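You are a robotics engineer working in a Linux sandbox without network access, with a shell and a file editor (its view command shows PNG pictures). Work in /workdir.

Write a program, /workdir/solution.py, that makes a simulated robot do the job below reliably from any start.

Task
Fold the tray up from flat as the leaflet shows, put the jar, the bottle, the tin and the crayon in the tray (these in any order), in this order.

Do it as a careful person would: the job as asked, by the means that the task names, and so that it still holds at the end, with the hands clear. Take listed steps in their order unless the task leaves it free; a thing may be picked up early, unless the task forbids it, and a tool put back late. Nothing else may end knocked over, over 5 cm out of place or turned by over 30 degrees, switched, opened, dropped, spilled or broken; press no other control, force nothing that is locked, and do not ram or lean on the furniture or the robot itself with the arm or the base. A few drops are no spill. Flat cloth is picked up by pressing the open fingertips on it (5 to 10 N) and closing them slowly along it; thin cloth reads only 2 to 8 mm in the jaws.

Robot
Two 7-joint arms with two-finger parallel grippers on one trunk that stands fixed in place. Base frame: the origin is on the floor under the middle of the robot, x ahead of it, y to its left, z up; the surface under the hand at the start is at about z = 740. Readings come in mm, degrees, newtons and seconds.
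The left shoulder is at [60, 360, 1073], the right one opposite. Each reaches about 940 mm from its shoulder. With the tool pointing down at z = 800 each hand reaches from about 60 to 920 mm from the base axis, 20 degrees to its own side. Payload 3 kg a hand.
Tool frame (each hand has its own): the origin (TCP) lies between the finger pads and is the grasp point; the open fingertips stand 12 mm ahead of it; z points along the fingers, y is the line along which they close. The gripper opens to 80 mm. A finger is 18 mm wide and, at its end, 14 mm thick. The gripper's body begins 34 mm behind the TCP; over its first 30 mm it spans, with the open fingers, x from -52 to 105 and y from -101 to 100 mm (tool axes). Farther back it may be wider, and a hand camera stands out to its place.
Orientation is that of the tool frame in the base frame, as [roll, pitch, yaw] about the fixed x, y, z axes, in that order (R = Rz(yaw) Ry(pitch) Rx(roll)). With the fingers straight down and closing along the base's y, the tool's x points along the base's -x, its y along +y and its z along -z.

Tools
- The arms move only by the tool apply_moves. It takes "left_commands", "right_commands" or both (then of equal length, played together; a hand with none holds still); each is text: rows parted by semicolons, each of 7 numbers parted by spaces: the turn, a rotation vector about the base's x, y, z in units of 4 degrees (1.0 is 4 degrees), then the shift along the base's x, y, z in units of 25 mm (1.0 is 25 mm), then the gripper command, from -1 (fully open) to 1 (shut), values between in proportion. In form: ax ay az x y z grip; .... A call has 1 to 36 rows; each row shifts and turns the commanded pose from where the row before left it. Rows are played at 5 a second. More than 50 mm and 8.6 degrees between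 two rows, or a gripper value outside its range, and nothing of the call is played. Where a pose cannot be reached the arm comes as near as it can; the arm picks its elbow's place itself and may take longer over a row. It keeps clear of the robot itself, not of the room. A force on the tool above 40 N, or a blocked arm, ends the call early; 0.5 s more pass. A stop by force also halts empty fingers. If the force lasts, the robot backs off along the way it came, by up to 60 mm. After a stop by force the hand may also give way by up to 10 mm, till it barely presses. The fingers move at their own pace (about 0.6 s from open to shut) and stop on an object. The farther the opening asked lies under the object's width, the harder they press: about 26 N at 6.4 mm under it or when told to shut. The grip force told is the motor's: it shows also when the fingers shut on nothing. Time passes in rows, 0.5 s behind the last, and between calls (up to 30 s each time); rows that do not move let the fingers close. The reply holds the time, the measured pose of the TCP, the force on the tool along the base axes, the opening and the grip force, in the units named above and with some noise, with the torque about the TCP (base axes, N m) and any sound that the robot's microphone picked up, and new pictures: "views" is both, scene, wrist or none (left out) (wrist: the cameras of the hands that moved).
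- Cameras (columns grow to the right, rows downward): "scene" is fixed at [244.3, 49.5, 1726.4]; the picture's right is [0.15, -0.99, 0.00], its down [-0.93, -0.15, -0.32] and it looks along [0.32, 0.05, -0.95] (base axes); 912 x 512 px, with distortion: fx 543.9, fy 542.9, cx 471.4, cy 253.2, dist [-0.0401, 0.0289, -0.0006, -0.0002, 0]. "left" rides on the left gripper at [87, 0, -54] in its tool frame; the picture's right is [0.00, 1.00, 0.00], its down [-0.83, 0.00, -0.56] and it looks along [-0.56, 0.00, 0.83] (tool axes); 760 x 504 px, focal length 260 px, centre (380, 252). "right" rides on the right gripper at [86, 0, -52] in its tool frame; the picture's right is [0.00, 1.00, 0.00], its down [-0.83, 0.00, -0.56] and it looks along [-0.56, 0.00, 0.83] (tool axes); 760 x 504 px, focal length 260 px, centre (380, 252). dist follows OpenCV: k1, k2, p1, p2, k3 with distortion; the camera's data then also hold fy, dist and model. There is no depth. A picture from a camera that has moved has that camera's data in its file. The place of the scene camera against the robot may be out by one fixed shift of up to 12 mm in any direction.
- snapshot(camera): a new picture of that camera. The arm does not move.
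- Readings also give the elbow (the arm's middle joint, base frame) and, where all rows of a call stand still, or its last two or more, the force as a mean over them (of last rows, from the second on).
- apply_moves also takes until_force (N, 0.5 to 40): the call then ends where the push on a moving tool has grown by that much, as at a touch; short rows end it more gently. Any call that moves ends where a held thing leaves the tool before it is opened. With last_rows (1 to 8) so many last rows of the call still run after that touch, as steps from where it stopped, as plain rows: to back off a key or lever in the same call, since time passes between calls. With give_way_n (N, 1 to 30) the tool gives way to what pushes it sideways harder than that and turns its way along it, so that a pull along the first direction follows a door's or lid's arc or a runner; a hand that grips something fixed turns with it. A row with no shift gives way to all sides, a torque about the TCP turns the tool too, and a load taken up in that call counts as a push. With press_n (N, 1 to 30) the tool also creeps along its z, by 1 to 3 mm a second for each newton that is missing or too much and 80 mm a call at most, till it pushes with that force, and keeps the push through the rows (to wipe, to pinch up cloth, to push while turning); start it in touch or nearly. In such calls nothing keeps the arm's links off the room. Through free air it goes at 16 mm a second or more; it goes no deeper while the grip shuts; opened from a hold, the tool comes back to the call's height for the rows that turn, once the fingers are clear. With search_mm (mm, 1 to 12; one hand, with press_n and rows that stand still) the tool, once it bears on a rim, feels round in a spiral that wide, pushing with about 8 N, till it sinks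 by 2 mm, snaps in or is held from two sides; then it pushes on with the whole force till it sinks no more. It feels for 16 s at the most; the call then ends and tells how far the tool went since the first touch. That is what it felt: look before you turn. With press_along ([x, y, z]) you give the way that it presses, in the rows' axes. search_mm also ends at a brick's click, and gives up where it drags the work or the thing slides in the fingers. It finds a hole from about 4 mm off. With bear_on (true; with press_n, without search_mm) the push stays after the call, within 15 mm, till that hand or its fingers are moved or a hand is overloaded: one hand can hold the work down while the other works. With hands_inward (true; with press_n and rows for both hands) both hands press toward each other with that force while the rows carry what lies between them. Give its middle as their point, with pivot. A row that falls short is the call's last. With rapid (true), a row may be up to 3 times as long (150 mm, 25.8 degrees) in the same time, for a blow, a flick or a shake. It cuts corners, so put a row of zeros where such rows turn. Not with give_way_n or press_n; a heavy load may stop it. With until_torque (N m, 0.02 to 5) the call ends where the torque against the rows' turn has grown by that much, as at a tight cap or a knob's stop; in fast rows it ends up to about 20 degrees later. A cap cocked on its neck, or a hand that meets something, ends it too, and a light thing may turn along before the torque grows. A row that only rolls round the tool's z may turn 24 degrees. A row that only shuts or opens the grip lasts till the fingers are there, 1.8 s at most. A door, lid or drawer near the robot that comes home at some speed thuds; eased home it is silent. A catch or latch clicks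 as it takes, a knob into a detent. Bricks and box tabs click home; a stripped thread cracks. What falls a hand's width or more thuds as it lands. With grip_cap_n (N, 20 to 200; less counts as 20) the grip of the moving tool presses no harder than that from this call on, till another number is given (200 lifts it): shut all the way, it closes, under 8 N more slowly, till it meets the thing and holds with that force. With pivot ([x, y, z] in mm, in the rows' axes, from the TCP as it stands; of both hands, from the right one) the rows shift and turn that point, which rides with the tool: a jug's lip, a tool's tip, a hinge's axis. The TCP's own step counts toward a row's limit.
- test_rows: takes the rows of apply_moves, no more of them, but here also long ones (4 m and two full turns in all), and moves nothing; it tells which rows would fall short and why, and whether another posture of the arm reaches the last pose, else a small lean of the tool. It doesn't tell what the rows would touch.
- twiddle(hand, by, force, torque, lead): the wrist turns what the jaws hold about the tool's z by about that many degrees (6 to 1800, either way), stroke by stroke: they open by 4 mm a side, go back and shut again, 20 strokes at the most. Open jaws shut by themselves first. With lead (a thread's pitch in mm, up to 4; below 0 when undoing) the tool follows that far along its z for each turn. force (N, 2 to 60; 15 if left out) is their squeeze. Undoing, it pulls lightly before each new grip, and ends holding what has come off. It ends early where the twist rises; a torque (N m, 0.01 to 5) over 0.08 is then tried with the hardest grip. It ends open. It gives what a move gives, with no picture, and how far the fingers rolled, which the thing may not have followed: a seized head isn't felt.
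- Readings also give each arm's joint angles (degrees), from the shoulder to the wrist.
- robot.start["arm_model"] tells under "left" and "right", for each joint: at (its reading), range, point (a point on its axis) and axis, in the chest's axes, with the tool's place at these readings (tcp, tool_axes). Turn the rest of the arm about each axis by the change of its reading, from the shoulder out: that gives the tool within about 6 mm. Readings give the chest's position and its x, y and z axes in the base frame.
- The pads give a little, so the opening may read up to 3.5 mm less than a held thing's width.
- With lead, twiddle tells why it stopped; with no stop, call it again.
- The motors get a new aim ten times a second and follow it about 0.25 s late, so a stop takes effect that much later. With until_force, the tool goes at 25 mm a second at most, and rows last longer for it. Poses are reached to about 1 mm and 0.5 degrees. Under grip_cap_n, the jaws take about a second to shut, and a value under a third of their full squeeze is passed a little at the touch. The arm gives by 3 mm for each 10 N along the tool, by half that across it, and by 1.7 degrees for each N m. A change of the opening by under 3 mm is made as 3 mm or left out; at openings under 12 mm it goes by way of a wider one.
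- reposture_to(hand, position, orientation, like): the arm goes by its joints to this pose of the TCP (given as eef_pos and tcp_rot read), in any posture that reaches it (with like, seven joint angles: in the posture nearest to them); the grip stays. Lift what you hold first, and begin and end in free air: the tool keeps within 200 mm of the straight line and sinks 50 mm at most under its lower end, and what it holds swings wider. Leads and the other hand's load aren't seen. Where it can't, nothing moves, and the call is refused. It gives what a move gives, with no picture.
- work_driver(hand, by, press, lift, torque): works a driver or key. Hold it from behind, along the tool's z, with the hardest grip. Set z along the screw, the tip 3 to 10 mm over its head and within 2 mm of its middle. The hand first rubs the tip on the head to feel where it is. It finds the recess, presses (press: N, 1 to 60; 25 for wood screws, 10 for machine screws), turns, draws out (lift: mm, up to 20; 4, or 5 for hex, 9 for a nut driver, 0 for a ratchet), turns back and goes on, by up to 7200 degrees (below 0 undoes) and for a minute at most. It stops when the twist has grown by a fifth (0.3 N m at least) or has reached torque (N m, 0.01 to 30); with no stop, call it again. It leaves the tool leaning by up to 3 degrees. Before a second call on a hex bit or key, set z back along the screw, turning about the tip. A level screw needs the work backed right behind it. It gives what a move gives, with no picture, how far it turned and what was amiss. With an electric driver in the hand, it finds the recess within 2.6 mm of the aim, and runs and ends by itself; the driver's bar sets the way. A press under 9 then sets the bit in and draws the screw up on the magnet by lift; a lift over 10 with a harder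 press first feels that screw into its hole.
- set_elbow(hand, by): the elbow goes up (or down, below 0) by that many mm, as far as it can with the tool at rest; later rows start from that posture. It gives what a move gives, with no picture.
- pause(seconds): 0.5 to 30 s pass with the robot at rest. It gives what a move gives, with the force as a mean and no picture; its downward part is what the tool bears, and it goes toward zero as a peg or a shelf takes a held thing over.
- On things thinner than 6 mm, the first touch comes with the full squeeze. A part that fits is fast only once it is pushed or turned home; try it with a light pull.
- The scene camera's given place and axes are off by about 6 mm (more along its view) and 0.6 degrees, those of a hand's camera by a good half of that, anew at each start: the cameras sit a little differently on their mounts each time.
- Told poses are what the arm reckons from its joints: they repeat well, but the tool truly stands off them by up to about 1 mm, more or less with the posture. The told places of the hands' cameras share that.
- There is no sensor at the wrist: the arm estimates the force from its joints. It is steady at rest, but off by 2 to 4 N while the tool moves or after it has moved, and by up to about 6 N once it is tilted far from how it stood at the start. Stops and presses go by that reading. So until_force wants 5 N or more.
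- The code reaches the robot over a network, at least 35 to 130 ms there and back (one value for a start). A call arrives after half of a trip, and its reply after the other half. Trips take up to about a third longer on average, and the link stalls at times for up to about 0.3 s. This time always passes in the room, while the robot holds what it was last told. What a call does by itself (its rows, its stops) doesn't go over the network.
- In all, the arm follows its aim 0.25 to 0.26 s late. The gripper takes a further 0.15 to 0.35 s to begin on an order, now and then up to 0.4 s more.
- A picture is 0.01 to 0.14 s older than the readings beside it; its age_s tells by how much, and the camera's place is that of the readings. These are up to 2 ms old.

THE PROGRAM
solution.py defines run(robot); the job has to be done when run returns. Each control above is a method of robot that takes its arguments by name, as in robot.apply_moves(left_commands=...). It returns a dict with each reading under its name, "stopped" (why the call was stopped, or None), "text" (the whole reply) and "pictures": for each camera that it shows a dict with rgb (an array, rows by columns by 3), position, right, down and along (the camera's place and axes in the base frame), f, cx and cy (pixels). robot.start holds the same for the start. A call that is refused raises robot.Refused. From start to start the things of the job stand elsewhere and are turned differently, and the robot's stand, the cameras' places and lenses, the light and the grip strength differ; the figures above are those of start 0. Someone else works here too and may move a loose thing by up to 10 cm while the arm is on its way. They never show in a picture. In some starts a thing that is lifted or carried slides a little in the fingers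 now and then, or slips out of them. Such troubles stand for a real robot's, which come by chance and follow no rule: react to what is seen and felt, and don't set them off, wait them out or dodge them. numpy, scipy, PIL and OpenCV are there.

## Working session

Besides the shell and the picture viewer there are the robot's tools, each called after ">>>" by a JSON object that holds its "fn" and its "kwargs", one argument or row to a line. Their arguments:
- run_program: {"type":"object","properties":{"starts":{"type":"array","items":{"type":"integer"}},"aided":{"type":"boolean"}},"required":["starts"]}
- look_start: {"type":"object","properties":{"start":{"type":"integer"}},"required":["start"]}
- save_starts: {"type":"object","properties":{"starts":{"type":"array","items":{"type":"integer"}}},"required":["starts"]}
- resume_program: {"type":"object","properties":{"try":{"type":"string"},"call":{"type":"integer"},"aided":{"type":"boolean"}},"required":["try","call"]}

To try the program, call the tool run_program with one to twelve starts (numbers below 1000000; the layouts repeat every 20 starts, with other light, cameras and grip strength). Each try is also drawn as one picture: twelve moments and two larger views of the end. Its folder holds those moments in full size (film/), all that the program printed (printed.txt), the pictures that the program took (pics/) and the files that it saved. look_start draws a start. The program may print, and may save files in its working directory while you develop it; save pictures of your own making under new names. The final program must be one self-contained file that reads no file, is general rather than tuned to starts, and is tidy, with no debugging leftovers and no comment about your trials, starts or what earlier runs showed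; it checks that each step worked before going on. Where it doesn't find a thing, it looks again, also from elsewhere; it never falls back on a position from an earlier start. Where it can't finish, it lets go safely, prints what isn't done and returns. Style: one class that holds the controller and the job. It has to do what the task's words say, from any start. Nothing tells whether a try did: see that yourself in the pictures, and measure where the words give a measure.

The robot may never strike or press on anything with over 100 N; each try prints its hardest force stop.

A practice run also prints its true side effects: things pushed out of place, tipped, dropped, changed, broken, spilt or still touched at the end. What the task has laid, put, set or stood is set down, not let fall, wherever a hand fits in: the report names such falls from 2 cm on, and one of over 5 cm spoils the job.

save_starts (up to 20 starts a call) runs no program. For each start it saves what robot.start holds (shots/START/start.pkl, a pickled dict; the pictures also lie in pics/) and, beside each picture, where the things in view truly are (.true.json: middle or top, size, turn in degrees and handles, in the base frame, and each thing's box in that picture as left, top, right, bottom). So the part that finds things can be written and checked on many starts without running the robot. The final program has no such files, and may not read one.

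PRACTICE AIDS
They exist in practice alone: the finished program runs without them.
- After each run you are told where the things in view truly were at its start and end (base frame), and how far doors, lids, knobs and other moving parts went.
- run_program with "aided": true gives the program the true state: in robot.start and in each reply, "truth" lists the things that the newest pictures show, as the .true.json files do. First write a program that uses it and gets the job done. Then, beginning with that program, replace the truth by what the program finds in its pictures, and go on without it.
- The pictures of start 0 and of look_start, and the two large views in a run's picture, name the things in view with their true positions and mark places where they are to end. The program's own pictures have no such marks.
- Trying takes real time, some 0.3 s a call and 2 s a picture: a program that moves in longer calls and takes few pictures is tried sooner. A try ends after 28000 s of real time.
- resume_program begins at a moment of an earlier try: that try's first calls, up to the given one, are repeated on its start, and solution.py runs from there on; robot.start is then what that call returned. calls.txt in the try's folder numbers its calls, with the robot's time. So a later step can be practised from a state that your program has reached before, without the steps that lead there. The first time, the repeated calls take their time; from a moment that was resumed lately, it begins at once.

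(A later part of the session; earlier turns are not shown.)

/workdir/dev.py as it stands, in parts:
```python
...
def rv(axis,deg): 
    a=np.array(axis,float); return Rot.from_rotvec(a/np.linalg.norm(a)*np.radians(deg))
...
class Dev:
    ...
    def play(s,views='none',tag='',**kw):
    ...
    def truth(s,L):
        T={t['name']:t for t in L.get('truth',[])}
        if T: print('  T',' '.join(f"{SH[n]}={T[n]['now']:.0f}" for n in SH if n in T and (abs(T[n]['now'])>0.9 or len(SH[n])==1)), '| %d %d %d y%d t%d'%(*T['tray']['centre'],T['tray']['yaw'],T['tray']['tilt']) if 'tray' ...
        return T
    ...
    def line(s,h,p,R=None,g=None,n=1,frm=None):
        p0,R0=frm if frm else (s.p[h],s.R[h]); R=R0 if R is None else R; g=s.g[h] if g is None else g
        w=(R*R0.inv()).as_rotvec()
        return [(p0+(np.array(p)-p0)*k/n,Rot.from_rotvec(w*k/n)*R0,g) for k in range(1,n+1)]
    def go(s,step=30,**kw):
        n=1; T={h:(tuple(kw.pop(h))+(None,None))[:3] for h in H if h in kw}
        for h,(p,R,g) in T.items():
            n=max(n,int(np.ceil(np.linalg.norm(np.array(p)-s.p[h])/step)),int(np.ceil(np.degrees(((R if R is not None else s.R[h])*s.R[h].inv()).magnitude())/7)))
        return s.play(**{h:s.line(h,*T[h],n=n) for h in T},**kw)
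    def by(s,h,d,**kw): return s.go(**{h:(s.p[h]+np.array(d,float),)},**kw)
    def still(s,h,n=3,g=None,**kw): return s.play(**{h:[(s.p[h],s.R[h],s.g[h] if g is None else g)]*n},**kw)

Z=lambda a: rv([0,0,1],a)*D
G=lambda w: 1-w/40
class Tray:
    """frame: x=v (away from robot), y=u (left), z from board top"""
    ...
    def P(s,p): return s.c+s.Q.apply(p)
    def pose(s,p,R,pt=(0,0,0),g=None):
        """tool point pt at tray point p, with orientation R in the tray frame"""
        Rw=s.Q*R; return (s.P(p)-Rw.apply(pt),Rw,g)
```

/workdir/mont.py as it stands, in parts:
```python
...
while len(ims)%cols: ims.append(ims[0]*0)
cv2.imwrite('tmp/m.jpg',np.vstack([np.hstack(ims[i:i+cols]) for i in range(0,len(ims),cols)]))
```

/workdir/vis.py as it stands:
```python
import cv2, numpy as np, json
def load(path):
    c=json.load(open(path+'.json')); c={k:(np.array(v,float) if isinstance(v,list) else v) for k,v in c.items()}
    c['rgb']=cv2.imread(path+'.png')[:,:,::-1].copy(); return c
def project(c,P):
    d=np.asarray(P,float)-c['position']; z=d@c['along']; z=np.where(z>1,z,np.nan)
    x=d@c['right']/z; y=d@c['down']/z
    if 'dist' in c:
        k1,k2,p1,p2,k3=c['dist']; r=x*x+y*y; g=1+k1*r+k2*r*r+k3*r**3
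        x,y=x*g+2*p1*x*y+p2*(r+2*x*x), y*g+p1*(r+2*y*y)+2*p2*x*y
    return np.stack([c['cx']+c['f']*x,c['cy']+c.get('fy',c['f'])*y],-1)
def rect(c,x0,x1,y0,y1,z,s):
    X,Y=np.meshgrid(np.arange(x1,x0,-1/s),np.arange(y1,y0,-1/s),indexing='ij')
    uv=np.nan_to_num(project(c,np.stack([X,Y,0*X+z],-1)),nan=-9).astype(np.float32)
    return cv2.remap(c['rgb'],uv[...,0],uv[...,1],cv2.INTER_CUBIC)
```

```bash
cd /workdir
python3 - <<'EOF'
import json,glob,numpy as np,pickle
for s in range(20):
    T={}
    for f in glob.glob(f'shots/{s}/pics/*.true.json'):
        for t in json.load(open(f))['things']: T[t['name']]=t
    c=np.array(T['tray']['centre']) if 'tray' in T else None
    if c is None: print(s,'no tray',list(T)); continue
    o=f"{s:2d} c={c[0]:.0f},{c[1]:.0f} y{T['tray']['yaw']:.0f} "
    for n in ('jar','tin','bottle','crayon'):
        if n in T:
            p=np.array(T[n]['centre'])-c; o+=f"{n[:3]}({p[0]:4.0f},{p[1]:4.0f},{T[n]['centre'][2]:.0f},t{T[n]['tilt']}{',y%d'%T[n]['yaw'] if n=='crayon' else ''}) "
        else: o+=n[:3]+'? '
    print(o)
EOF
```

```text
 0 c=610,150 y-90 jar(  50, 331,784,t0) tin( -40, 278,770,t0) bot( 161,-257,784,t0) cra( -87,-298,767,t0,y35) 
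 1 c=597,-42 y-92 jar( 103, 273,784,t0) tin(-131, 236,770,t0) bot(  85,-302,784,t0) cra(-101,-337,767,t0,y121) 
 2 c=595,75 y-90 jar( 147, 233,784,t0) tin( -45, 331,770,t0) bot( 156,-275,784,t0) cra( -60,-356,765,t28,y82) 
 3 c=706,117 y-90 jar( 119, 345,784,t0) tin( -84, 269,770,t0) bot(  49,-277,784,t0) cra( -47,-327,767,t0,y159) 
 4 c=658,41 y-90 jar( 159, 242,784,t0) tin(-125, 318,770,t0) bot( 128,-312,784,t0) cra(-107,-291,767,t0,y115) 
 5 c=695,131 y-92 jar( 160, 253,784,t0) tin(-120, 243,770,t0) bot( 115,-272,784,t0) cra(-153,-271,767,t0,y-59) 
 6 c=750,57 y-91 jar( 134, 282,784,t0) tin(-128, 253,770,t0) bot( 100,-284,784,t0) cra( -55,-328,767,t0,y-171) 
 7 c=694,94 y-92 jar(  95, 399,761,t90) tin( -58, 326,770,t0) bot( 101,-331,784,t0) cra(-124,-362,749,t90,y173) 
 8 c=693,-69 y-93 jar( 169, 222,784,t0) tin(-101, 227,770,t0) bot( 139,-290,784,t0) cra(-130,-309,767,t0,y-175) 
 9 c=702,162 y-89 jar(  81, 337,784,t0) tin(-120, 291,770,t0) bot( 160,-329,784,t0) cra( -65,-339,767,t0,y82) 
10 c=703,-35 y-89 jar( 136, 335,784,t0) tin(-106, 224,770,t0) bot(  16,-276,784,t0) cra( -54,-328,767,t0,y64) 
11 c=597,-21 y-89 jar(  -1, 349,784,t0) tin(-116, 288,770,t0) bot( 147,-306,784,t0) cra( -92,-284,767,t0,y-137) 
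12 c=648,97 y-91 jar(  35, 304,784,t0) tin(-104, 333,770,t0) bot(  34,-292,784,t0) cra( -89,-341,767,t0,y-23) 
13 c=603,132 y-91 jar(  75, 263,784,t0) tin(-109, 364,764,t41) bot(  33,-344,784,t0) cra(-140,-230,767,t0,y13) 
14 c=653,-52 y-91 jar( 168, 301,784,t0) tin( -21, 292,770,t0) bot( 155,-256,784,t0) cra(-111,-250,767,t0,y-99) 
15 c=700,110 y-91 jar(  -6, 321,784,t0) tin(-107, 292,770,t0) bot( 126,-267,784,t0) cra( -98,-247,767,t0,y112) 
16 c=656,-19 y-90 jar( -11, 284,784,t0) tin(-103, 241,770,t0) bot(  -4,-280,784,t0) cra( -74,-328,767,t0,y-174) 
17 c=694,19 y-90 jar(  35, 302,784,t0) tin(-132, 289,770,t0) bot( 101,-291,784,t0) cra( -65,-341,767,t0,y123) 
18 c=642,26 y-91 jar(  65, 280,784,t0) tin( -88, 363,764,t41) bot(  45,-288,784,t0) cra( -85,-327,767,t0,y-125) 
19 c=696,38 y-92 jar( 154, 314,784,t0) tin( -41, 320,770,t0) bot( 108,-333,784,t0) cra(-141,-320,767,t0,y-153) 
```

```bash
cd /workdir; python3 - <<'EOF'
import cv2,numpy as np,json,glob
from vis import *
ims=[]
for s in range(20):
    T={}
    for f in glob.glob(f'shots/{s}/pics/*.true.json'):
        for t in json.load(open(f))['things']: T[t['name']]=t
    c=T['tray']['centre']
    cam=load(f'shots/{s}/pics/000_scene')
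    im=rect(cam,c[0]-600,c[0]+300,c[1]-600,c[1]+600,740,0.25)
    # robot origin marker
    def px(x,y): return (int((c[1]+600-y)*0.25),int((c[0]+300-x)*0.25))
    cv2.line(im,px(200,-900),px(200,900),(255,0,0),1)
    cv2.putText(im,str(s),(3,14),0,0.5,(255,255,0),2)
    ims.append(im)
cv2.imwrite('tmp/m.jpg',np.vstack([np.hstack(ims[i:i+5]) for i in range(0,20,5)])[:,:,::-1])
EOF
```

```text
(no output)
```

View /workdir/tmp/m.jpg

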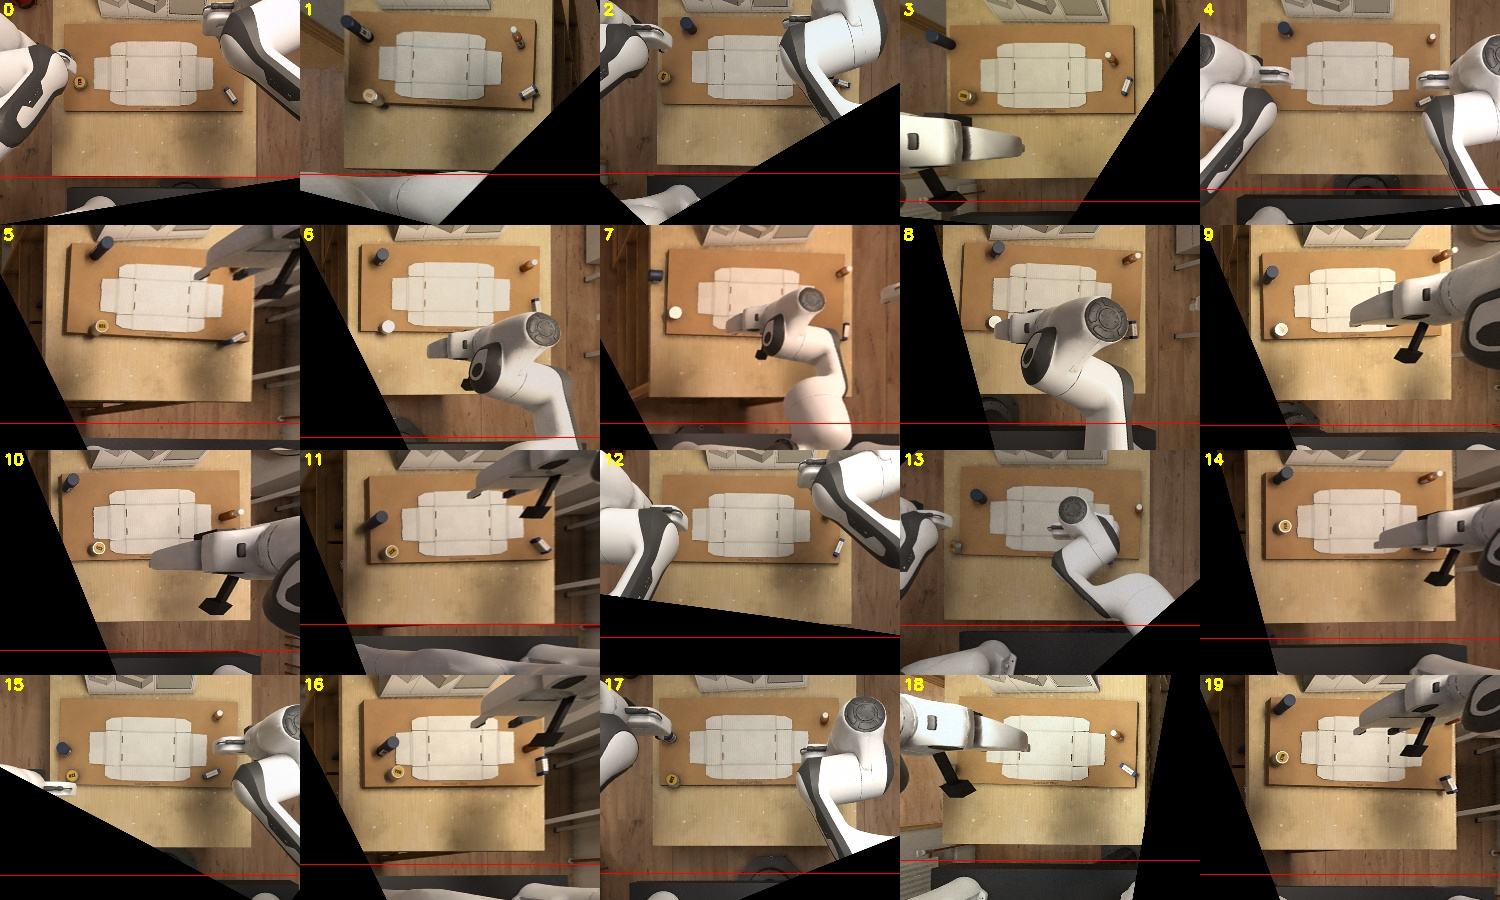

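```bash
cd /workdir
cat > exp.py <<'EOF'
from dev import *
TIP=12.6
def park(d,T,tr):
    for h,n,u in (('left','tin',300),('right','crayon',-300)):
        c=np.array(T[n]['centre'],float); R=D if n=='tin' else Z((T[n]['yaw']+90)%180-90)
        z=758+16
        d.go(**{h:([c[0],c[1],880],R,-1)}); d.go(**{h:([c[0],c[1],z-1.5],R,-1)}); d.still(h,1,g=1)
        d.by(h,[0,0,20]); q=tr.P([-250,u,0]); d.go(**{h:([q[0],q[1],z+20],R,1)}); d.go(**{h:([q[0],q[1],z-19],R,1)},step=15); d.still(h,1,g=-1); d.by(h,[0,0,150])
def drag(d,tr,dist):
    RR=rv([0,1,0],-32)*Z(180)
    d.go(left=tr.pose([-230,230,160],D,g=1),right=tr.pose([25,-200,200],Z(90),g=-1))
    d.go(right=tr.pose([30,0,50],RR,(-8.5,0,11.8),-1))
    d.go(right=tr.pose([30,0,8],RR,(-8.5,0,11.8),-1))
    d.by('right',[0,0,-10],step=2,until_force=8)
    d.still('right',3,press_n=8,press_along=[0,0,-1])
    d.by('right',[-dist,0,0],step=3,press_n=8,press_along=[0,0,-1],tag='drag')
    d.by('right',[0,0,15],views='scene')
    return Tray(d.truth(d.last))
def wall(d,tr,peak):
    d.go(right=tr.pose([20,-52,80],Z(180),(0,0,TIP),-1))
    d.go(right=tr.pose([20,-52,10],Z(180),(0,0,TIP),-1))
    d.go(right=tr.pose([20,-52,3.3],Z(180),(0,0,TIP),-1),step=3)
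    d.still('right',5,press_n=25,press_along=[0,0,-1],bear_on=True,tag='rpress')
    lean=20; R=rv([0,1,0],-lean)*D; K=(-8.7,0,TIP)
    def at(phi,bias):
        a=np.radians(phi); e=np.array([-np.cos(a),0,np.sin(a)]); n=np.array([-np.sin(a),0,-np.cos(a)])
        b=np.radians(max(phi,90-lean)); s=np.array([-np.cos(b),0,np.sin(b)])
        return tr.pose(np.array([-66,92,1.5])+e*(60-bias)+n*1.5-s*10,R,K,1)
    p=at(0,-10)
    d.go(left=(p[0]+[0,0,90],p[1],1))
    d.go(left=p,step=15)
    d.go(left=at(0,2),step=4,tag='in')
    d.play(left=[at(a,2) for a in np.linspace(0,peak,24)[1:]],tag='arc',views='scene')
    d.play(left=[at(a,2) for a in np.linspace(peak,75,8)[1:]])
    d.go(left=tr.pose([-200,230,160],D,g=1),right=(d.p['right']+[0,0,100],),views='scene')
def turn(d,tr,c1):
    d.go(right=tr.pose([0,-260,220],Z(90),g=-1))
    d.go(left=tr.pose([-66,0,110],Z(90),g=G(50)))
    d.go(left=tr.pose([-66,0,45],Z(90),g=G(50)))
    d.still('left',1,g=1,tag='pinch',views='scene')
    d.by('left',[0,0,10],tag='lift',views='scene')
    def at(c,a,z=55):
        Q=rv([0,0,1],a); return (np.array([*c[:2],758])+Q.apply([-66,0,z]),Q*Z(90),1)
    d.go(left=at(c1,tr.yaw),views='scene')
    d.play(left=[at(c1,a) for a in np.linspace(tr.yaw,-90,16)[1:]],views='scene',tag='t90')
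    d.play(left=[at(c1,a) for a in np.linspace(-90,-180+tr.yaw,16)[1:]],views='scene',tag='t180')
    d.by('left',[0,0,-10],step=4,tag='down'); d.still('left',1,g=G(50)); d.by('left',[0,0,70])
    d.go(left=tr.pose([-200,230,160],D,g=1),views='scene')
    return Tray(d.truth(d.last))
EOF
cat > solution.py <<'EOF'
import sys; sys.path.insert(0,'/workdir')
from exp import *
def run(robot):
    d=Dev(robot)
    T={t['name']:t for t in robot.start['truth']}
    tr0=Tray(T)
    park(d,T,tr0)
    tr=drag(d,tr0,40)
    wall(d,tr,143)
    tr=Tray(d.truth(d.last))
    tr=turn(d,tr,tr0.P([-105,0,0]))
    wall(d,tr,143)
EOF
```

```text
(no output)
```

>>> {"fn": "run_program", "kwargs": {
  "starts": [0],
  "aided": true
}}

```text
start 0: the program crashed; ended at 99 s after 52 calls; force stops 1, the hardest at 40 N; side effects: touch up is still touched; picture: runs/019_start0/film.png
truly, at the start (base frame, mm): tray middle [610.0, 150.0, 759.0], turned -90.0 degrees; jar middle [660.0, 481.0, 784.0], turned -46.0 degrees; tray inside top [614.0, 150.0, 761.0], turned -90.0 degrees; bottle middle [771.0, -107.0, 784.0], turned 103.0 degrees; tin middle [570.0, 428.0, 770.0], turned -179.0 degrees; crayon middle [523.0, -148.0, 767.0], turned 35.0 degrees; tray left inner wall middle [610.0, 352.0, 759.0], turned to 0.0 degrees (shut 90.0, open 0.0); tray left wall top middle [610.0, 320.0, 759.0], turned to 0.0 degrees (shut 90.0, open 0.0); tray left front ear middle [516.0, 285.0, 759.0], turned to 0.0 degrees (shut 90.0, open 0.0); tray left outer wall middle [610.0, 287.0, 759.0], turned to 0.0 degrees (shut 90.0, open 0.0); tray right inner wall middle [610.0, -52.0, 759.0], turned to 0.0 degrees (shut 90.0, open 0.0); tray left back ear middle [704.0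, 285.0, 759.0], turned to 0.0 degrees (shut 90.0, open 0.0); tray right wall top middle [610.0, -20.0, 759.0], turned to 0.0 degrees (shut 90.0, open 0.0); tray right outer wall middle [610.0, 12.0, 759.0], turned to 0.0 degrees (shut 90.0, open 0.0); tray right front ear middle [516.0, 15.0, 759.0], turned to 0.0 degrees (shut 90.0, open 0.0); tray front wall middle [514.0, 150.0, 759.0], turned to 0.0 degrees (shut 90.0, open 0.0)
truly, at the end (base frame, mm): tray middle [580.0, 155.0, 759.0], turned -91.0 degrees; jar middle [660.0, 481.0, 784.0], turned -46.0 degrees; tray inside top [584.0, 155.0, 761.0], turned -91.0 degrees; bottle middle [771.0, -107.0, 784.0], turned 103.0 degrees; tin middle [360.0, 451.0, 752.0], turned -178.0 degrees; crayon middle [360.0, -150.0, 749.0], turned 35.0 degrees; touch-up tray board middle [635.0, 150.0, 749.0], turned -90.0 degrees; tray right outer wall middle [578.0, 18.0, 760.0], turned to 0.1 degrees (shut 90.0, open 0.0); tray back wall middle [675.0, 154.0, 760.0], turned to 0.1 degrees (shut 90.0, open 0.0); tray left front ear middle [487.0, 291.0, 760.0], turned to 0.0 degrees (shut 90.0, open 0.0); tray right back ear middle [672.0, 19.0, 760.0], turned to 0.1 degrees (shut 90.0, open 0.0); tray right wall top middle [578.0, -15.0, 760.0], turned to 0.0 degrees (shut 90.0, open 0.0); tray front wall middle [484.0, 156.0, 760.0], turned to 0.1 degrees (shut 90.0, open 0.0); tray right front ear middle [484.0, 22.0, 760.0], turned to 0.1 degrees (shut 90.0, open 0.0); tray right inner wall middle [577.0, -46.0, 760.0], turned to 0.0 degrees (shut 90.0, open 0.0); tray left outer wall middle [581.0, 293.0, 760.0], turned to 0.2 degrees (shut 90.0, open 0.0)
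truly, parts that move: tray left inner wall turns from 90 (shut) to 0 (open) degrees: 0 at the start, -0.4 to 0 on the way, -0.3 at the end; tray left wall top turns from 90 (shut) to 0 (open) degrees: 0 at the start, -0.2 to 0 on the way, -0.2 at the end; tray left front ear turns from 90 (shut) to 0 (open) degrees: 0 at the start, 0 to 0 on the way, 0 at the end; tray left outer wall turns from 90 (shut) to 0 (open) degrees: 0 at the start, 0 to 0.3 on the way, 0.2 at the end; tray right inner wall turns from 90 (shut) to 0 (open) degrees: 0 at the start, 0 to 0 on the way, 0 at the end; tray left back ear turns from 90 (shut) to 0 (open) degrees: 0 at the start, 0 to 0 on the way, 0 at the end; tray right wall top turns from 90 (shut) to 0 (open) degrees: 0 at the start, 0 to 0 on the way, 0 at the end; tray right outer wall turns from 90 (shut) to 0 (open) degrees: 0 at the start, 0 to 0.1 on the way, 0.1 at the end
  STOP row 5 (right hand): the force on the tool changed by as much as was a
drag r 601.6 149.9 776.0 e 1.6 -0.7 0.2 F 6 1 8 o80
  T F=0 B=0 | 576 153 759 y-90 t0
  T F=0 B=0 | 576 153 759 y-90 t0
rpress r 593.9 102.5 772.9 e -1.9 1.6 -1.0 F -6 -5 26 o80
in l 442.8 245.8 757.5 e -0.5 0.3 0.0 F -1 0 2 o0
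arc l 534.7 245.3 798.4 e -0.6 0.2 -0.0 F 0 0 1 o0
  T F=0 B=0 | 579 155 759 y-91 t0
  T F=0 B=0 | 579 154 759 y-91 t0
  T F=0 B=0 | 579 154 759 y-91 t0
pinch l 512.9 155.9 803.0 e -0.1 1.2 0.0 F 0 -2 -2 o0
  T F=0 B=0 | 579 154 759 y-91 t0
lift l 513.0 156.2 812.5 e -0.0 1.5 -0.5 F 0 -1 -1 o0
  T F=0 B=0 | 579 154 759 y-91 t0
  T F=0 B=0 | 579 154 759 y-91 t0
t90 l 504.6 217.1 812.8 e -0.4 1.1 -0.2 F -2 -3 1 o0
  T F=0 B=0 | 579 154 759 y-91 t0
t180 l 570.4 149.8 812.9 e -0.6 0.5 -0.1 F 0 -1 1 o0
  T F=0 B=0 | 579 154 759 y-91 t0
down l 570.5 150.5 802.7 e -0.5 1.2 -0.3 F -0 -1 0 o0
  T F=0 | 579 154 759 y-91 t0
  T F=0 | 579 154 759 y-91 t0
  STOP row 3 (right hand): the force on the tool passed its limit at 40 N (t
rpress r 599.3 103.1 772.9 e 0.9 1.3 -1.0 F -7 -5 25 o80
    KEY left hand out of reach, approached as far as the arm can row 2 (row 2: joint 3, 7 at its end (1 is at the shoulder); short by 8.0 mm and 0.0 degrees)
time_s: 98.6
left_eef_pos: [434.1, 247.5, 825.6]
left_tcp_rot: [179.8, 19.8, 179.6]
left_wrist_force: [-1.4, -1.9, 0.7]
left_wrist_torque: [0.09, -0.11, 0.01]
left_opening: 0.0
left_grasp_force: 20.7
left_joint angles: [-157.6, -11.2, 163.6, 149.4, -113.2, -0.8, 119.9]
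left_elbow: [197.1, 329.1, 1368.0]
left hand out of reach, approached as far as the arm can: row 2 (row 2: joint 3, 7 at its end (1 is at the shoulder); short by 8.0 mm and 0.0 degrees)
right_eef_pos: [599.5, 103.2, 772.9]
right_tcp_rot: [-180.0, -0.1, -0.7]
right_wrist_force: [-7.4, -5.5, 25.4]
right_still pressing with: 25
right_wrist_torque: [-0.23, 0.06, -0.06]
right_opening: 79.9
right_grasp_force: 0.7
right_joint angles: [21.2, 55.6, 24.3, 83.6, -27.9, 46.8, -123.8]
right_elbow: [331.0, -218.9, 1188.9]
left joints allow a turn about the tool's z of: [360.0, 0.0]
chest position: [-0.6, -0.2, 1072.9]
chest axes: [[1.0, 0.0, 0.0006], [0.0, 1.0, 0.0002], [-0.0006, -0.0002, 1.0]]
stops so far: 1, the hardest at 40 N
  T F=0 B=0 | 580 155 759 y-91 t0
fell short
```

```bash
cd /workdir; python3 - <<'EOF'
import pickle,numpy as np
np.set_printoptions(precision=3,suppress=True)
s=pickle.load(open('shots/0/start.pkl','rb'))
print([k for k in s])
m=s['arm_model']
for h in ('left','right'):
    print(h, type(m[h]))
    print(m[h])
EOF
grep -c . runs/019_start0/calls.txt
```

```text
['stopped', 'text', 'time_s', 'left_eef_pos', 'left_tcp_rot', 'left_wrist_force', 'left_wrist_torque', 'left_opening', 'left_grasp_force', 'left_joint angles', 'left_elbow', 'right_eef_pos', 'right_tcp_rot', 'right_wrist_force', 'right_wrist_torque', 'right_opening', 'right_grasp_force', 'right_joint angles', 'right_elbow', 'chest position', 'chest axes', 'pictures', 'arm_model']
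left <class 'dict'>
{'at': [-10.43, -8.98, 1.16, 140.44, 0.24, 48.52, -9.48], 'range': [[-164.0, 164.0], [-99.0, 99.0], [-164.0, 164.0], [6.0, 174.0], [-164.0, 164.0], [-33.0, 179.0], [-209.0, 119.0]], 'point': [[60.0, 360.0, 0.0], [60.0, 360.0, 0.0], [11.5, 351.1, 312.1], [91.9, 364.2, 325.0], [429.7, 420.0, 132.6], [429.7, 420.0, 132.6], [516.6, 434.4, 25.6]], 'axis': [[0.0, 0.0, -1.0], [-0.181, 0.9835, 0.0], [0.1535, 0.0282, -0.9877], [-0.1612, 0.9869, 0.0032], [-0.7392, -0.1229, 0.6622], [-0.1639, 0.9865, 0.0001], [-0.0003, -0.0001, 1.0]], 'slides': [False, False, False, False, False, False, False], 'tcp': [516.6, 434.4, -74.4], 'tool_axes': [[-1.0, 0.0007, -0.0003], [0.0007, 1.0, 0.0001], [0.0003, 0.0001, -1.0]]}
right <class 'dict'>
{'at': [22.33, 4.3, 4.52, 109.98, -0.38, 65.73, 27.01], 'range': [[-164.0, 164.0], [-99.0, 99.0], [-164.0, 164.0], [6.0, 174.0], [-164.0, 164.0], [-33.0, 179.0], [-209.0, 119.0]], 'point': [[60.0, -360.0, 0.0], [60.0, -360.0, 0.0], [81.9, -351.0, 315.1], [155.3, -313.8, 309.0], [497.7, -140.0, 226.4], [497.7, -140.0, 226.4], [576.1, -100.1, 119.4]], 'axis': [[0.0, 0.0, 1.0], [-0.38, 0.925, 0.0], [0.0693, 0.0285, 0.9972], [-0.4515, 0.8923, 0.0059], [0.8124, 0.4137, -0.4109], [-0.4539, 0.8911, -0.0001], [0.0001, 0.0, -1.0]], 'slides': [False, False, False, False, False, False, False], 'tcp': [576.1, -100.1, 19.4], 'tool_axes': [[-1.0, 0.0003, -0.0001], [0.0003, 1.0, 0.0], [0.0001, 0.0, -1.0]]}
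52
```

View /workdir/runs/019_start0/film.png

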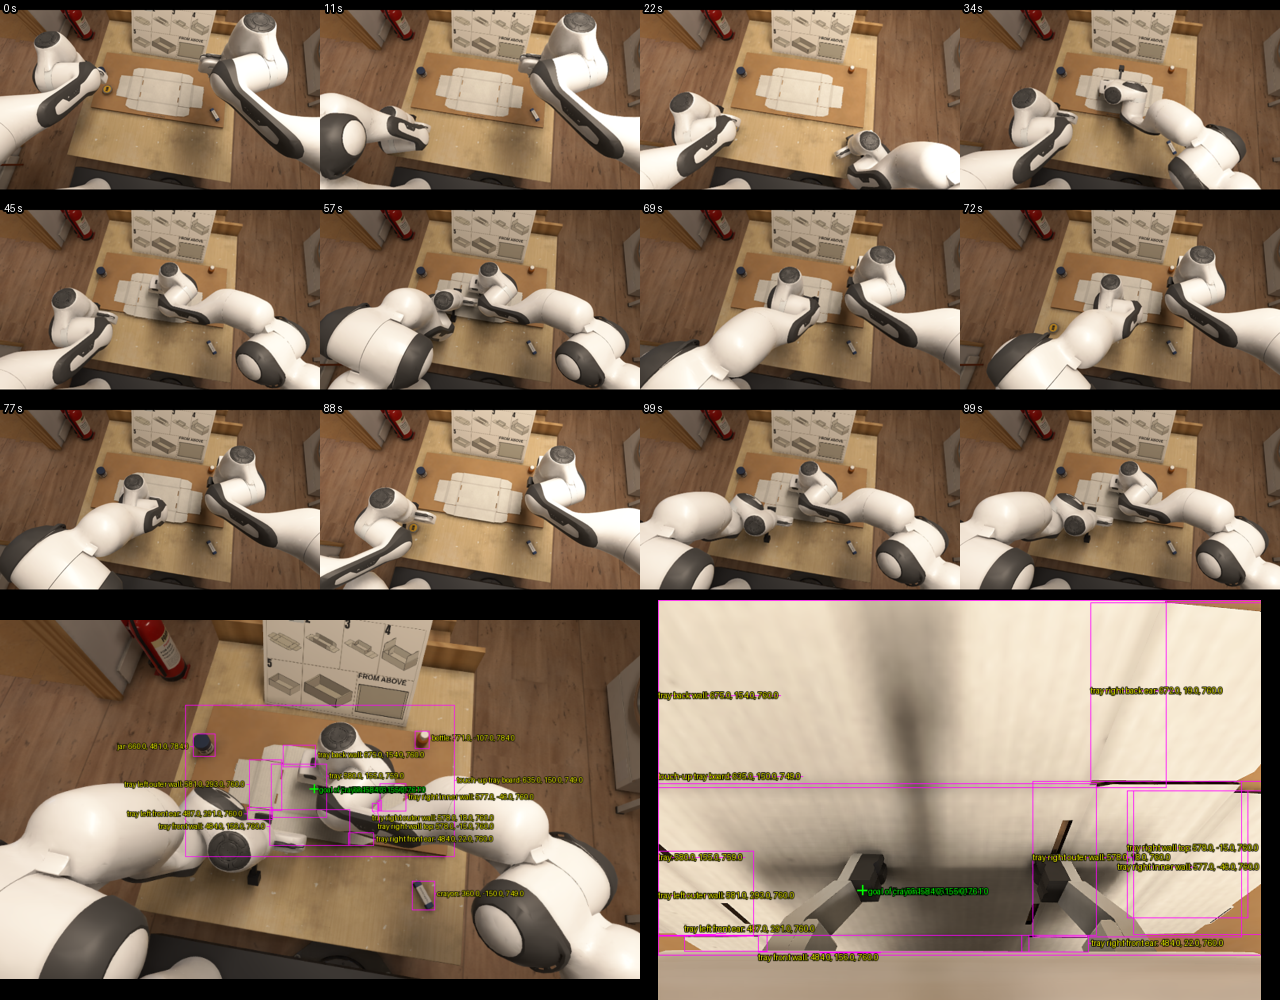

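```bash
cd /workdir; cat > ctl.py <<'EOF'
from collections import namedtuple
import numpy as np
from scipy.spatial.transform import Rotation
np.set_printoptions(precision=1,suppress=True,linewidth=160)
LEFT, RIGHT = 1, -1
NAME = {LEFT: 'left', RIGHT: 'right'}
DOWN = Rotation.from_matrix(np.diag([-1., 1., -1.]))
TOP=758.; TIP=12.6
Pose = namedtuple('Pose', 'p yaw lean width')
SH={'tray front wall':'F','tray back wall':'B','tray left front ear':'LF','tray left back ear':'LB','tray right front ear':'RF','tray right back ear':'RB','tray left outer wall':'Lo','tray left wall top':'Lt','tray left inner wall':'Li','tray right outer wall':'Ro','tray right wall top':'Rt','tray right inner wall':'Ri'}
def about_z(a): return Rotation.from_euler('z', a, degrees=True)
def attitude(yaw, lean):
    return Rotation.from_rotvec([-lean[1], lean[0], 0], degrees=True) * about_z(yaw) * DOWN
def polar(a): return np.array([np.cos(np.radians(a)), np.sin(np.radians(a))])
class Frame:
    def __init__(s,x,y,yaw): s.c=np.array([x,y,TOP]); s.yaw=yaw; s.Q=about_z(yaw)
    def P(s,p): return s.c+s.Q.apply(p)
    def pose(s,p,yaw,width,lean=(0,0),tip=(0,0,TIP)):
        lean=s.Q.apply([*lean,0])[:2]; yaw=yaw+s.yaw
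        return Pose(s.P(p)-attitude(yaw,lean).apply(tip),yaw,lean,width)
class Ctl:
    def __init__(s,robot):
        s.robot=robot; s.last=robot.start; s.pose={}; s.T={}
        for h in NAME: s.sync(h,s.last[NAME[h]+'_opening'])
        s.learn(s.last)
    def read(s,h,k): return np.array(s.last[NAME[h]+'_'+k],float)
    def sync(s,h,width=None):
        R=Rotation.from_euler('xyz',s.read(h,'tcp_rot'),degrees=True)
        up=-R.as_matrix()[:,2]; lean=up[:2]/np.sinc(np.arccos(min(up[2],1))/np.pi)*180/np.pi
        yaw=(attitude(0,lean).inv()*R*DOWN.inv()*Rotation.identity()).as_rotvec(degrees=True)
        M=(Rotation.from_rotvec([lean[1],-lean[0],0],degrees=True)*R*DOWN.inv()).as_matrix()
        yaw=np.degrees(np.arctan2(M[1,0],M[0,0])); yaw=(yaw+180+65*h)%360-180-65*h
        s.pose[h]=Pose(s.read(h,'eef_pos'),yaw,lean,s.pose[h].width if width is None else width)
    def rows(s,h,path):
        out=[]
        for b in path:
            a=s.pose[h]
            turn=(attitude(b.yaw,b.lean)*attitude(a.yaw,a.lean).inv()).as_rotvec(degrees=True)
            out.append(' '.join('%.4f'%v for v in (*turn/4,*(b.p-a.p)/25,np.clip(1-b.width/40,-1,1)))); s.pose[h]=b
        return '; '.join(out)
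    def play(s,paths,tag='',look=False,**kw):
        n=max(map(len,paths.values()))
        paths={h:list(P)+[P[-1]]*(n-len(P)) for h,P in paths.items()}
        for i in range(0,n,36):
            s.last=s.robot.apply_moves(views='scene' if look and i+36>=n else 'none',**{NAME[h]+'_commands':s.rows(h,P[i:i+36]) for h,P in paths.items()},**kw)
            if s.last['stopped']: break
        s.show(paths,tag)
        if s.last['stopped'] or 'press_n' in kw:
            for h in paths: s.sync(h)
        elif max(np.linalg.norm(s.pose[h].p-s.read(h,'eef_pos')) for h in paths)>15:
            s.show(paths,'SHORT'); s.snap(); raise SystemExit('fell short')
        return s.last['stopped']
    def path(s,h,goals,step):
        a=s.pose[h]; out=[]
        for b in goals:
            n=int(np.ceil(max(np.linalg.norm(b.p-a.p)/step,np.hypot(b.yaw-a.yaw,np.linalg.norm(b.lean-a.lean))/7.5,1e-3)))
            out+=[Pose(*(x+(y-x)*k/n for x,y in zip(a,b))) for k in range(1,n+1)]; a=b
        return out
    def move(s,h,*goals,step=35,**kw): return s.play({h:s.path(h,goals,step)},**kw)
    def both(s,goals,step=35,**kw): return s.play({h:s.path(h,g,step) for h,g in goals.items()},**kw)
    def off(s,h,d): return s.pose[h]._replace(p=s.pose[h].p+d)
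    def shift(s,h,d,**kw): return s.move(h,s.off(h,d),**kw)
    def grip(s,h,w,**kw): return s.play({h:[s.pose[h]._replace(width=w)]},**kw)
    def show(s,hs,tag):
        L=s.last
        if tag:
            for h in hs: print(tag,NAME[h][0],'%.0f %.0f %.1f'%tuple(s.read(h,'eef_pos')),'e %.1f %.1f %.1f'%tuple(s.read(h,'eef_pos')-s.pose[h].p),'F %.0f %.0f %.0f'%tuple(s.read(h,'wrist_force')),'o%.1f'%s.read(h,'opening'),'j3=%.0f'%s.read(h,'joint angles')[2])
        for k in L:
            if not any(w in k for w in ('stopped','text','time_s','eef_pos','tcp_rot','wrist_','opening','grasp_force','joint angles','elbow','allow a turn','stops so far','mean force','still pressing','chest','truth','pictures')): print('    KEY',k,str(L[k])[:160])
        if L['stopped'] and 'as much as was' not in L['stopped']: print('  STOP',L['stopped'][:90])
        if L.get('pictures'): s.learn(L)
    def learn(s,L):
        T={t['name']:t for t in L.get('truth',[])}; s.T.update(T)
        if not T: return
        print('  T',' '.join(f"{SH[n]}={T[n]['now']:.0f}" for n in SH if n in T and (abs(T[n]['now'])>0.9 or len(SH[n])==1)), '| %d %d %d y%d t%d'%(*T['tray']['centre'],T['tray']['yaw'],T['tray']['tilt']) if 'tray' in T else None)
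        if 'tray' in T:
            t=T['tray']; yaw=(t['yaw']+180)%180-90
            ax=[T[n]['axis'] for n in SH if n in T and 'outer' in n]
            e=[np.array(T[n]['pivot'][:2]) for n in ('tray left outer wall','tray right outer wall') if n in T]
            if len(e)==2: e=e[0]-e[1]; yaw=(np.degrees(np.arctan2(e[1],e[0])))%180-90
            s.tray=Frame(*t['centre'][:2],yaw)
    def snap(s,c='scene'): s.learn(s.robot.snapshot(camera=c))
EOF
cat > exp.py <<'EOF'
from ctl import *
class Job(Ctl):
    def home(s,h,yaw=None): return Pose(np.array([520.,330.*h,960.]),-90*h if yaw is None else yaw,np.zeros(2),s.pose[h].width)
    def park(s):
        tr=s.tray
        for h,n in ((LEFT,'tin'),(RIGHT,'crayon')):
            c=np.array(s.T[n]['centre'],float); yaw=0 if n=='tin' else (s.T[n]['yaw']+90)%180-90
            at=lambda c,z,w: Pose(np.array([c[0],c[1],z]),yaw,np.zeros(2),w)
            s.move(h,at(c,880,80),at(c,772.5,80)); s.grip(h,0)
            q=tr.P([-250,300*h,0])
            s.move(h,at(c,792,0),at(q,792,0),at(q,755,0),step=25); s.grip(h,80); s.move(h,at(q,880,80),s.home(h),tag='home')
    def drag(s,h,dist):
        at=lambda z: s.tray.pose([30,0,z],-180*h,80,(-32,0),(-8.5,0,11.8))
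        s.move(h,at(100),at(8))
        s.shift(h,[0,0,-10],step=2,until_force=8)
        s.shift(h,[0,0,-2.5],step=1.3,tag='load')
        s.shift(h,[-dist,0,0],step=3,tag='drag')
        s.shift(h,[0,0,15],look=True)
    def wall(s,h,peak):
        """h pushes, -h holds"""
        tr=s.tray
        at=lambda z: tr.pose([20,-52*h,z],180*h,80)
        K=(8.7,0,TIP); lean=35
        def arc(phi,bias,deep=10):
            e=polar(180-phi); n=polar(270-phi); t=polar(180-max(phi,90-lean))
            v,z=np.array([-66,1.5])+e*(60-bias)+n*1.5-t*deep
            return tr.pose([v,92*h,z],-180*h,0,(-lean,0),K)
        p=arc(0,-10,6)
        s.both({-h:[at(100),at(9)],h:[p._replace(p=p.p+[0,0,120])]})
        s.shift(-h,[0,0,-10],step=2,until_force=8,tag='touch')
        s.shift(-h,[0,0,-7],step=2,tag='press',look=True)
        s.move(h,p._replace(p=p.p+[0,0,20]),p,tag='down')
        s.move(h,arc(0,6,6),step=4,tag='in',look=True)
        s.move(h,*[arc(a,np.interp(a,[0,50],[6,2]),np.interp(a,[0,20],[6,10])) for a in np.linspace(0,peak,24)[1:]],tag='arc',look=True)
        s.show([-h],'hold')
        s.move(h,*[arc(a,2) for a in np.linspace(peak,70,8)[1:]])
        s.both({h:[s.off(h,[-20,0,60])],-h:[s.off(-h,[0,0,20]),s.off(-h,[0,0,100])]},look=True)
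    def turn(s,h,goal):
        tr=s.tray
        s.move(-h,s.home(-h),tag='away')
        at=lambda f,z,w: f.pose([-66,0,z],-90*h,w,tip=(0,0,0))
        s.move(h,at(tr,120,50),at(tr,45,50))
        s.grip(h,0,tag='pinch',look=True)
        s.shift(h,[0,0,10],tag='lift',look=True)
        s.move(h,at(Frame(*goal[:2],tr.yaw),55,0),step=15)
        s.move(h,*[at(Frame(*goal[:2],tr.yaw+h*a),55,0) for a in range(6,91,6)],look=True)
        s.move(h,*[at(Frame(*goal[:2],tr.yaw+h*a),55,0) for a in range(96,181,6)],look=True,tag='t180')
        s.shift(h,[0,0,-10],step=4,tag='down'); s.grip(h,50); s.shift(h,[0,0,80])
        s.move(h,s.home(h),look=True,tag='home')
EOF
cat > solution.py <<'EOF'
import sys; sys.path.insert(0,'/workdir')
from exp import *
def run(robot):
    j=Job(robot); tr0=j.tray
    j.park()
    j.drag(LEFT,40)
    j.wall(RIGHT,141)
    j.turn(LEFT,tr0.P([-110,0,0]))
    j.wall(RIGHT,141)
EOF
```

```text
(no output)
```

>>> {"fn": "run_program", "kwargs": {
  "starts": [0],
  "aided": true
}}

```text
start 0: the program crashed; ended at 95 s after 42 calls; force stops 2, the hardest at 40 N; side effects: touch up is still touched; touch up front is still touched; picture: runs/020_start0/film.png
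truly, at the start (base frame, mm): tray middle [610.0, 150.0, 759.0], turned -90.0 degrees; jar middle [660.0, 481.0, 784.0], turned -46.0 degrees; tray inside top [614.0, 150.0, 761.0], turned -90.0 degrees; bottle middle [771.0, -107.0, 784.0], turned 103.0 degrees; tin middle [570.0, 428.0, 770.0], turned -179.0 degrees; crayon middle [523.0, -148.0, 767.0], turned 35.0 degrees; tray left inner wall middle [610.0, 352.0, 759.0], turned to 0.0 degrees (shut 90.0, open 0.0); tray left wall top middle [610.0, 320.0, 759.0], turned to 0.0 degrees (shut 90.0, open 0.0); tray left front ear middle [516.0, 285.0, 759.0], turned to 0.0 degrees (shut 90.0, open 0.0); tray left outer wall middle [610.0, 287.0, 759.0], turned to 0.0 degrees (shut 90.0, open 0.0); tray right inner wall middle [610.0, -52.0, 759.0], turned to 0.0 degrees (shut 90.0, open 0.0); tray left back ear middle [704.0, 285.0, 759.0], turned to 0.0 degrees (shut 90.0, open 0.0); tray right wall top middle [610.0, -20.0, 759.0], turned to 0.0 degrees (shut 90.0, open 0.0); tray right outer wall middle [610.0, 12.0, 759.0], turned to 0.0 degrees (shut 90.0, open 0.0); tray right front ear middle [516.0, 15.0, 759.0], turned to 0.0 degrees (shut 90.0, open 0.0); tray front wall middle [514.0, 150.0, 759.0], turned to 0.0 degrees (shut 90.0, open 0.0)
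truly, at the end (base frame, mm): tray middle [650.0, 161.0, 761.0], turned -74.0 degrees; jar middle [661.0, 481.0, 784.0], turned -46.0 degrees; tray inside top [654.0, 162.0, 763.0], turned -74.0 degrees; bottle middle [771.0, -107.0, 784.0], turned 103.0 degrees; tin middle [360.0, 450.0, 752.0], turned -179.0 degrees; crayon middle [360.0, -150.0, 749.0], turned 35.0 degrees; tray right front ear middle [616.0, 11.0, 790.0], turned to 0.0 degrees (shut 90.0, open 0.0); touch-up tray board middle [636.0, 150.0, 749.0], turned -90.0 degrees; tray front wall middle [579.0, 141.0, 792.0], turned to 73.3 degrees (shut 90.0, open 0.0); tray left outer wall middle [612.0, 293.0, 761.0], turned to 0.1 degrees (shut 90.0, open 0.0); tray back wall middle [742.0, 187.0, 760.0], turned to 1.6 degrees (shut 90.0, open 0.0); tray right outer wall middle [688.0, 29.0, 761.0], turned to 0.0 degrees (shut 90.0, open 0.0); tray left front ear middle [542.0, 270.0, 790.0], turned to 0.0 degrees (shut 90.0, open 0.0); tray left back ear middle [704.0, 316.0, 760.0], turned to 0.1 degrees (shut 90.0, open 0.0); tray left wall top middle [603.0, 324.0, 762.0], turned to 0.0 degrees (shut 90.0, open 0.0); tray right wall top middle [697.0, -2.0, 762.0], turned to -0.0 degrees (shut 90.0, open 0.0)
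truly, parts that move: tray left inner wall turns from 90 (shut) to 0 (open) degrees: 0 at the start, 0 to 0 on the way, -0 at the end; tray left wall top turns from 90 (shut) to 0 (open) degrees: 0 at the start, 0 to 0 on the way, 0 at the end; tray left front ear turns from 90 (shut) to 0 (open) degrees: 0 at the start, 0 to 0 on the way, 0 at the end; tray left outer wall turns from 90 (shut) to 0 (open) degrees: 0 at the start, 0 to 0.1 on the way, 0.1 at the end; tray right inner wall turns from 90 (shut) to 0 (open) degrees: 0 at the start, 0 to 0 on the way, -0 at the end; tray left back ear turns from 90 (shut) to 0 (open) degrees: 0 at the start, 0 to 0.1 on the way, 0.1 at the end; tray right wall top turns from 90 (shut) to 0 (open) degrees: 0 at the start, 0 to 0 on the way, -0 at the end; tray right outer wall turns from 90 (shut) to 0 (open) degrees: 0 at the start, 0 to 0 on the way, 0 at the end
 759 y-90 t0
home l 520 330 960.0 e -0.1 -0.3 0.0 F 0 -0 -0 o79.7 j3=1
home r 519 -330 959.7 e -0.6 0.1 -0.3 F 3 -0 1 o79.7 j3=-13
load l 641 150 776.2 e 0.0 0.0 2.4 F -1 0 8 o79.7 j3=-46
drag l 601 150 776.2 e 0.0 -0.1 2.4 F 3 -3 7 o79.7 j3=-53
  T F=0 B=0 | 579 152 759 y-89 t0
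touch l 597 204 773.6 e -1.1 0.3 4.0 F -2 -2 -1 o79.7 j3=22
press l 598 204 773.3 e 0.1 -0.1 6.7 F -8 0 16 o79.7 j3=22
  T F=0 B=0 | 579 152 759 y-89 t0
down r 432 59 758.0 e -1.0 0.4 -0.4 F 3 2 -0 o0.0 j3=6
in r 447 59 757.6 e -2.1 0.2 -0.8 F -2 -1 -0 o0.0 j3=6
  T F=0 B=0 | 580 152 759 y-89 t0
arc r 534 61 799.6 e -2.0 1.0 3.4 F -2 3 8 o0.0 j3=5
  T F=108 B=1 | 594 150 759 y-82 t0
hold l 600 203 773.3 e 2.7 -1.6 6.7 F 2 -3 14 o79.4 j3=22
  T F=108 B=1 | 594 150 759 y-82 t0
  T F=53 B=1 | 595 150 759 y-82 t0
away r 519 -331 959.8 e -0.7 -0.8 -0.2 F 1 3 0 o0.0 j3=-4
pinch l 530 139 802.8 e 0.4 -0.8 -0.2 F -0 -2 0 o0.0 j3=15
  T F=41 B=1 | 635 155 772 y-82 t10
lift l 530 139 812.1 e -0.1 -0.8 -0.9 F -2 -2 -2 o0.0 j3=16
  T F=41 B=1 | 631 153 759 y-83 t0
  T F=41 B=1 | 631 153 759 y-83 t0
t180 l 566 159 812.6 e 0.2 -0.6 -0.4 F 1 -1 0 o0.0 j3=-18
  T F=41 B=1 | 631 153 759 y-83 t0
down l 566 160 802.1 e 0.4 -0.3 -0.9 F -0 0 0 o0.0 j3=-17
home l 522 328 960.8 e 2.0 -1.6 0.8 F -1 -0 -2 o50.2 j3=-19
  T F=40 B=1 | 628 153 759 y-83 t0
touch l 643 206 773.6 e 1.6 -0.8 4.0 F -2 -0 0 o79.9 j3=-6
press l 644 206 773.4 e 0.5 -0.2 6.8 F -8 1 15 o79.9 j3=-6
  T F=41 B=1 | 629 153 759 y-83 t0
down r 494 44 773.2 e 0.1 0.2 14.8 F 0 -5 36 o0.0 j3=-0
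in r 494 45 773.0 e -15.5 -0.3 14.6 F 0 1 8 o10.1 j3=-0
  STOP stopped in row 1 (right hand): the force on the tool passed its limit at 40 N (the reading
  T F=41 B=1 | 629 153 759 y-83 t0
arc r 494 44 773.0 e -101.2 -12.3 -23.2 F 0 2 2 o0.0 j3=-0
  STOP stopped in row 2 (right hand): the force on the tool passed its limit at 40 N (the reading
  T F=41 B=1 | 629 153 759 y-83 t0
hold l 645 206 773.6 e 1.5 0.3 7.0 F -1 0 0 o79.9 j3=-6
  STOP stopped in row 2 (right hand): the force on the tool passed its limit at 40 N (the reading
  T F=41 B=1 | 629 153 759 y-83 t0
    KEY right hand out of reach, approached as far as the arm can row 3 (row 3: the arm would meet the other arm; short by 6.0 mm and 0.0 degrees)
SHORT r 585 54 799.8 e 42.8 4.1 -9.6 F -1 1 -0 o0.0 j3=1
    KEY right hand out of reach, approached as far as the arm can row 3 (row 3: the arm would meet the other arm; short by 6.0 mm and 0.0 degrees)
  T F=73 B=2 | 650 161 761 y-74 t2
fell short
```

```bash
cd /workdir; head -22 runs/020_start0/calls.txt | tr '\n' ';'; cat > solution.py <<'EOF'
import sys; sys.path.insert(0,'/workdir')
from exp import *
def run(robot):
    j=Job(robot); h=LEFT
    F0=j.read(h,'wrist_force'); j.show([h],'start')
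    for i in range(2): j.shift(h,[0,0,-3],tag='dn')
    for i in range(3): j.shift(h,[-1.5,0,0],tag='back')
    for i in range(2): j.shift(h,[-1,0,-3],tag='dn')
    j.snap()
    for i in range(3): j.shift(h,[-1.5,0,0],tag='back')
    j.snap()
EOF
```

```text
1 2.2 s apply_moves;2 4.5 s apply_moves;3 7.6 s apply_moves;4 8.8 s apply_moves;5 12.6 s apply_moves;6 15.4 s apply_moves;7 17.2 s apply_moves;8 19.9 s apply_moves;9 21.5 s apply_moves;10 24.6 s apply_moves;11 28.4 s apply_moves;12 30.3 s apply_moves;13 31.3 s apply_moves;14 34.8 s apply_moves;15 35.6 s apply_moves;16 39.2 s apply_moves;17 41.0 s apply_moves;18 42.4 s apply_moves;19 44.0 s apply_moves;20 45.7 s apply_moves;21 50.9 s apply_moves;22 53.0 s apply_moves;
```

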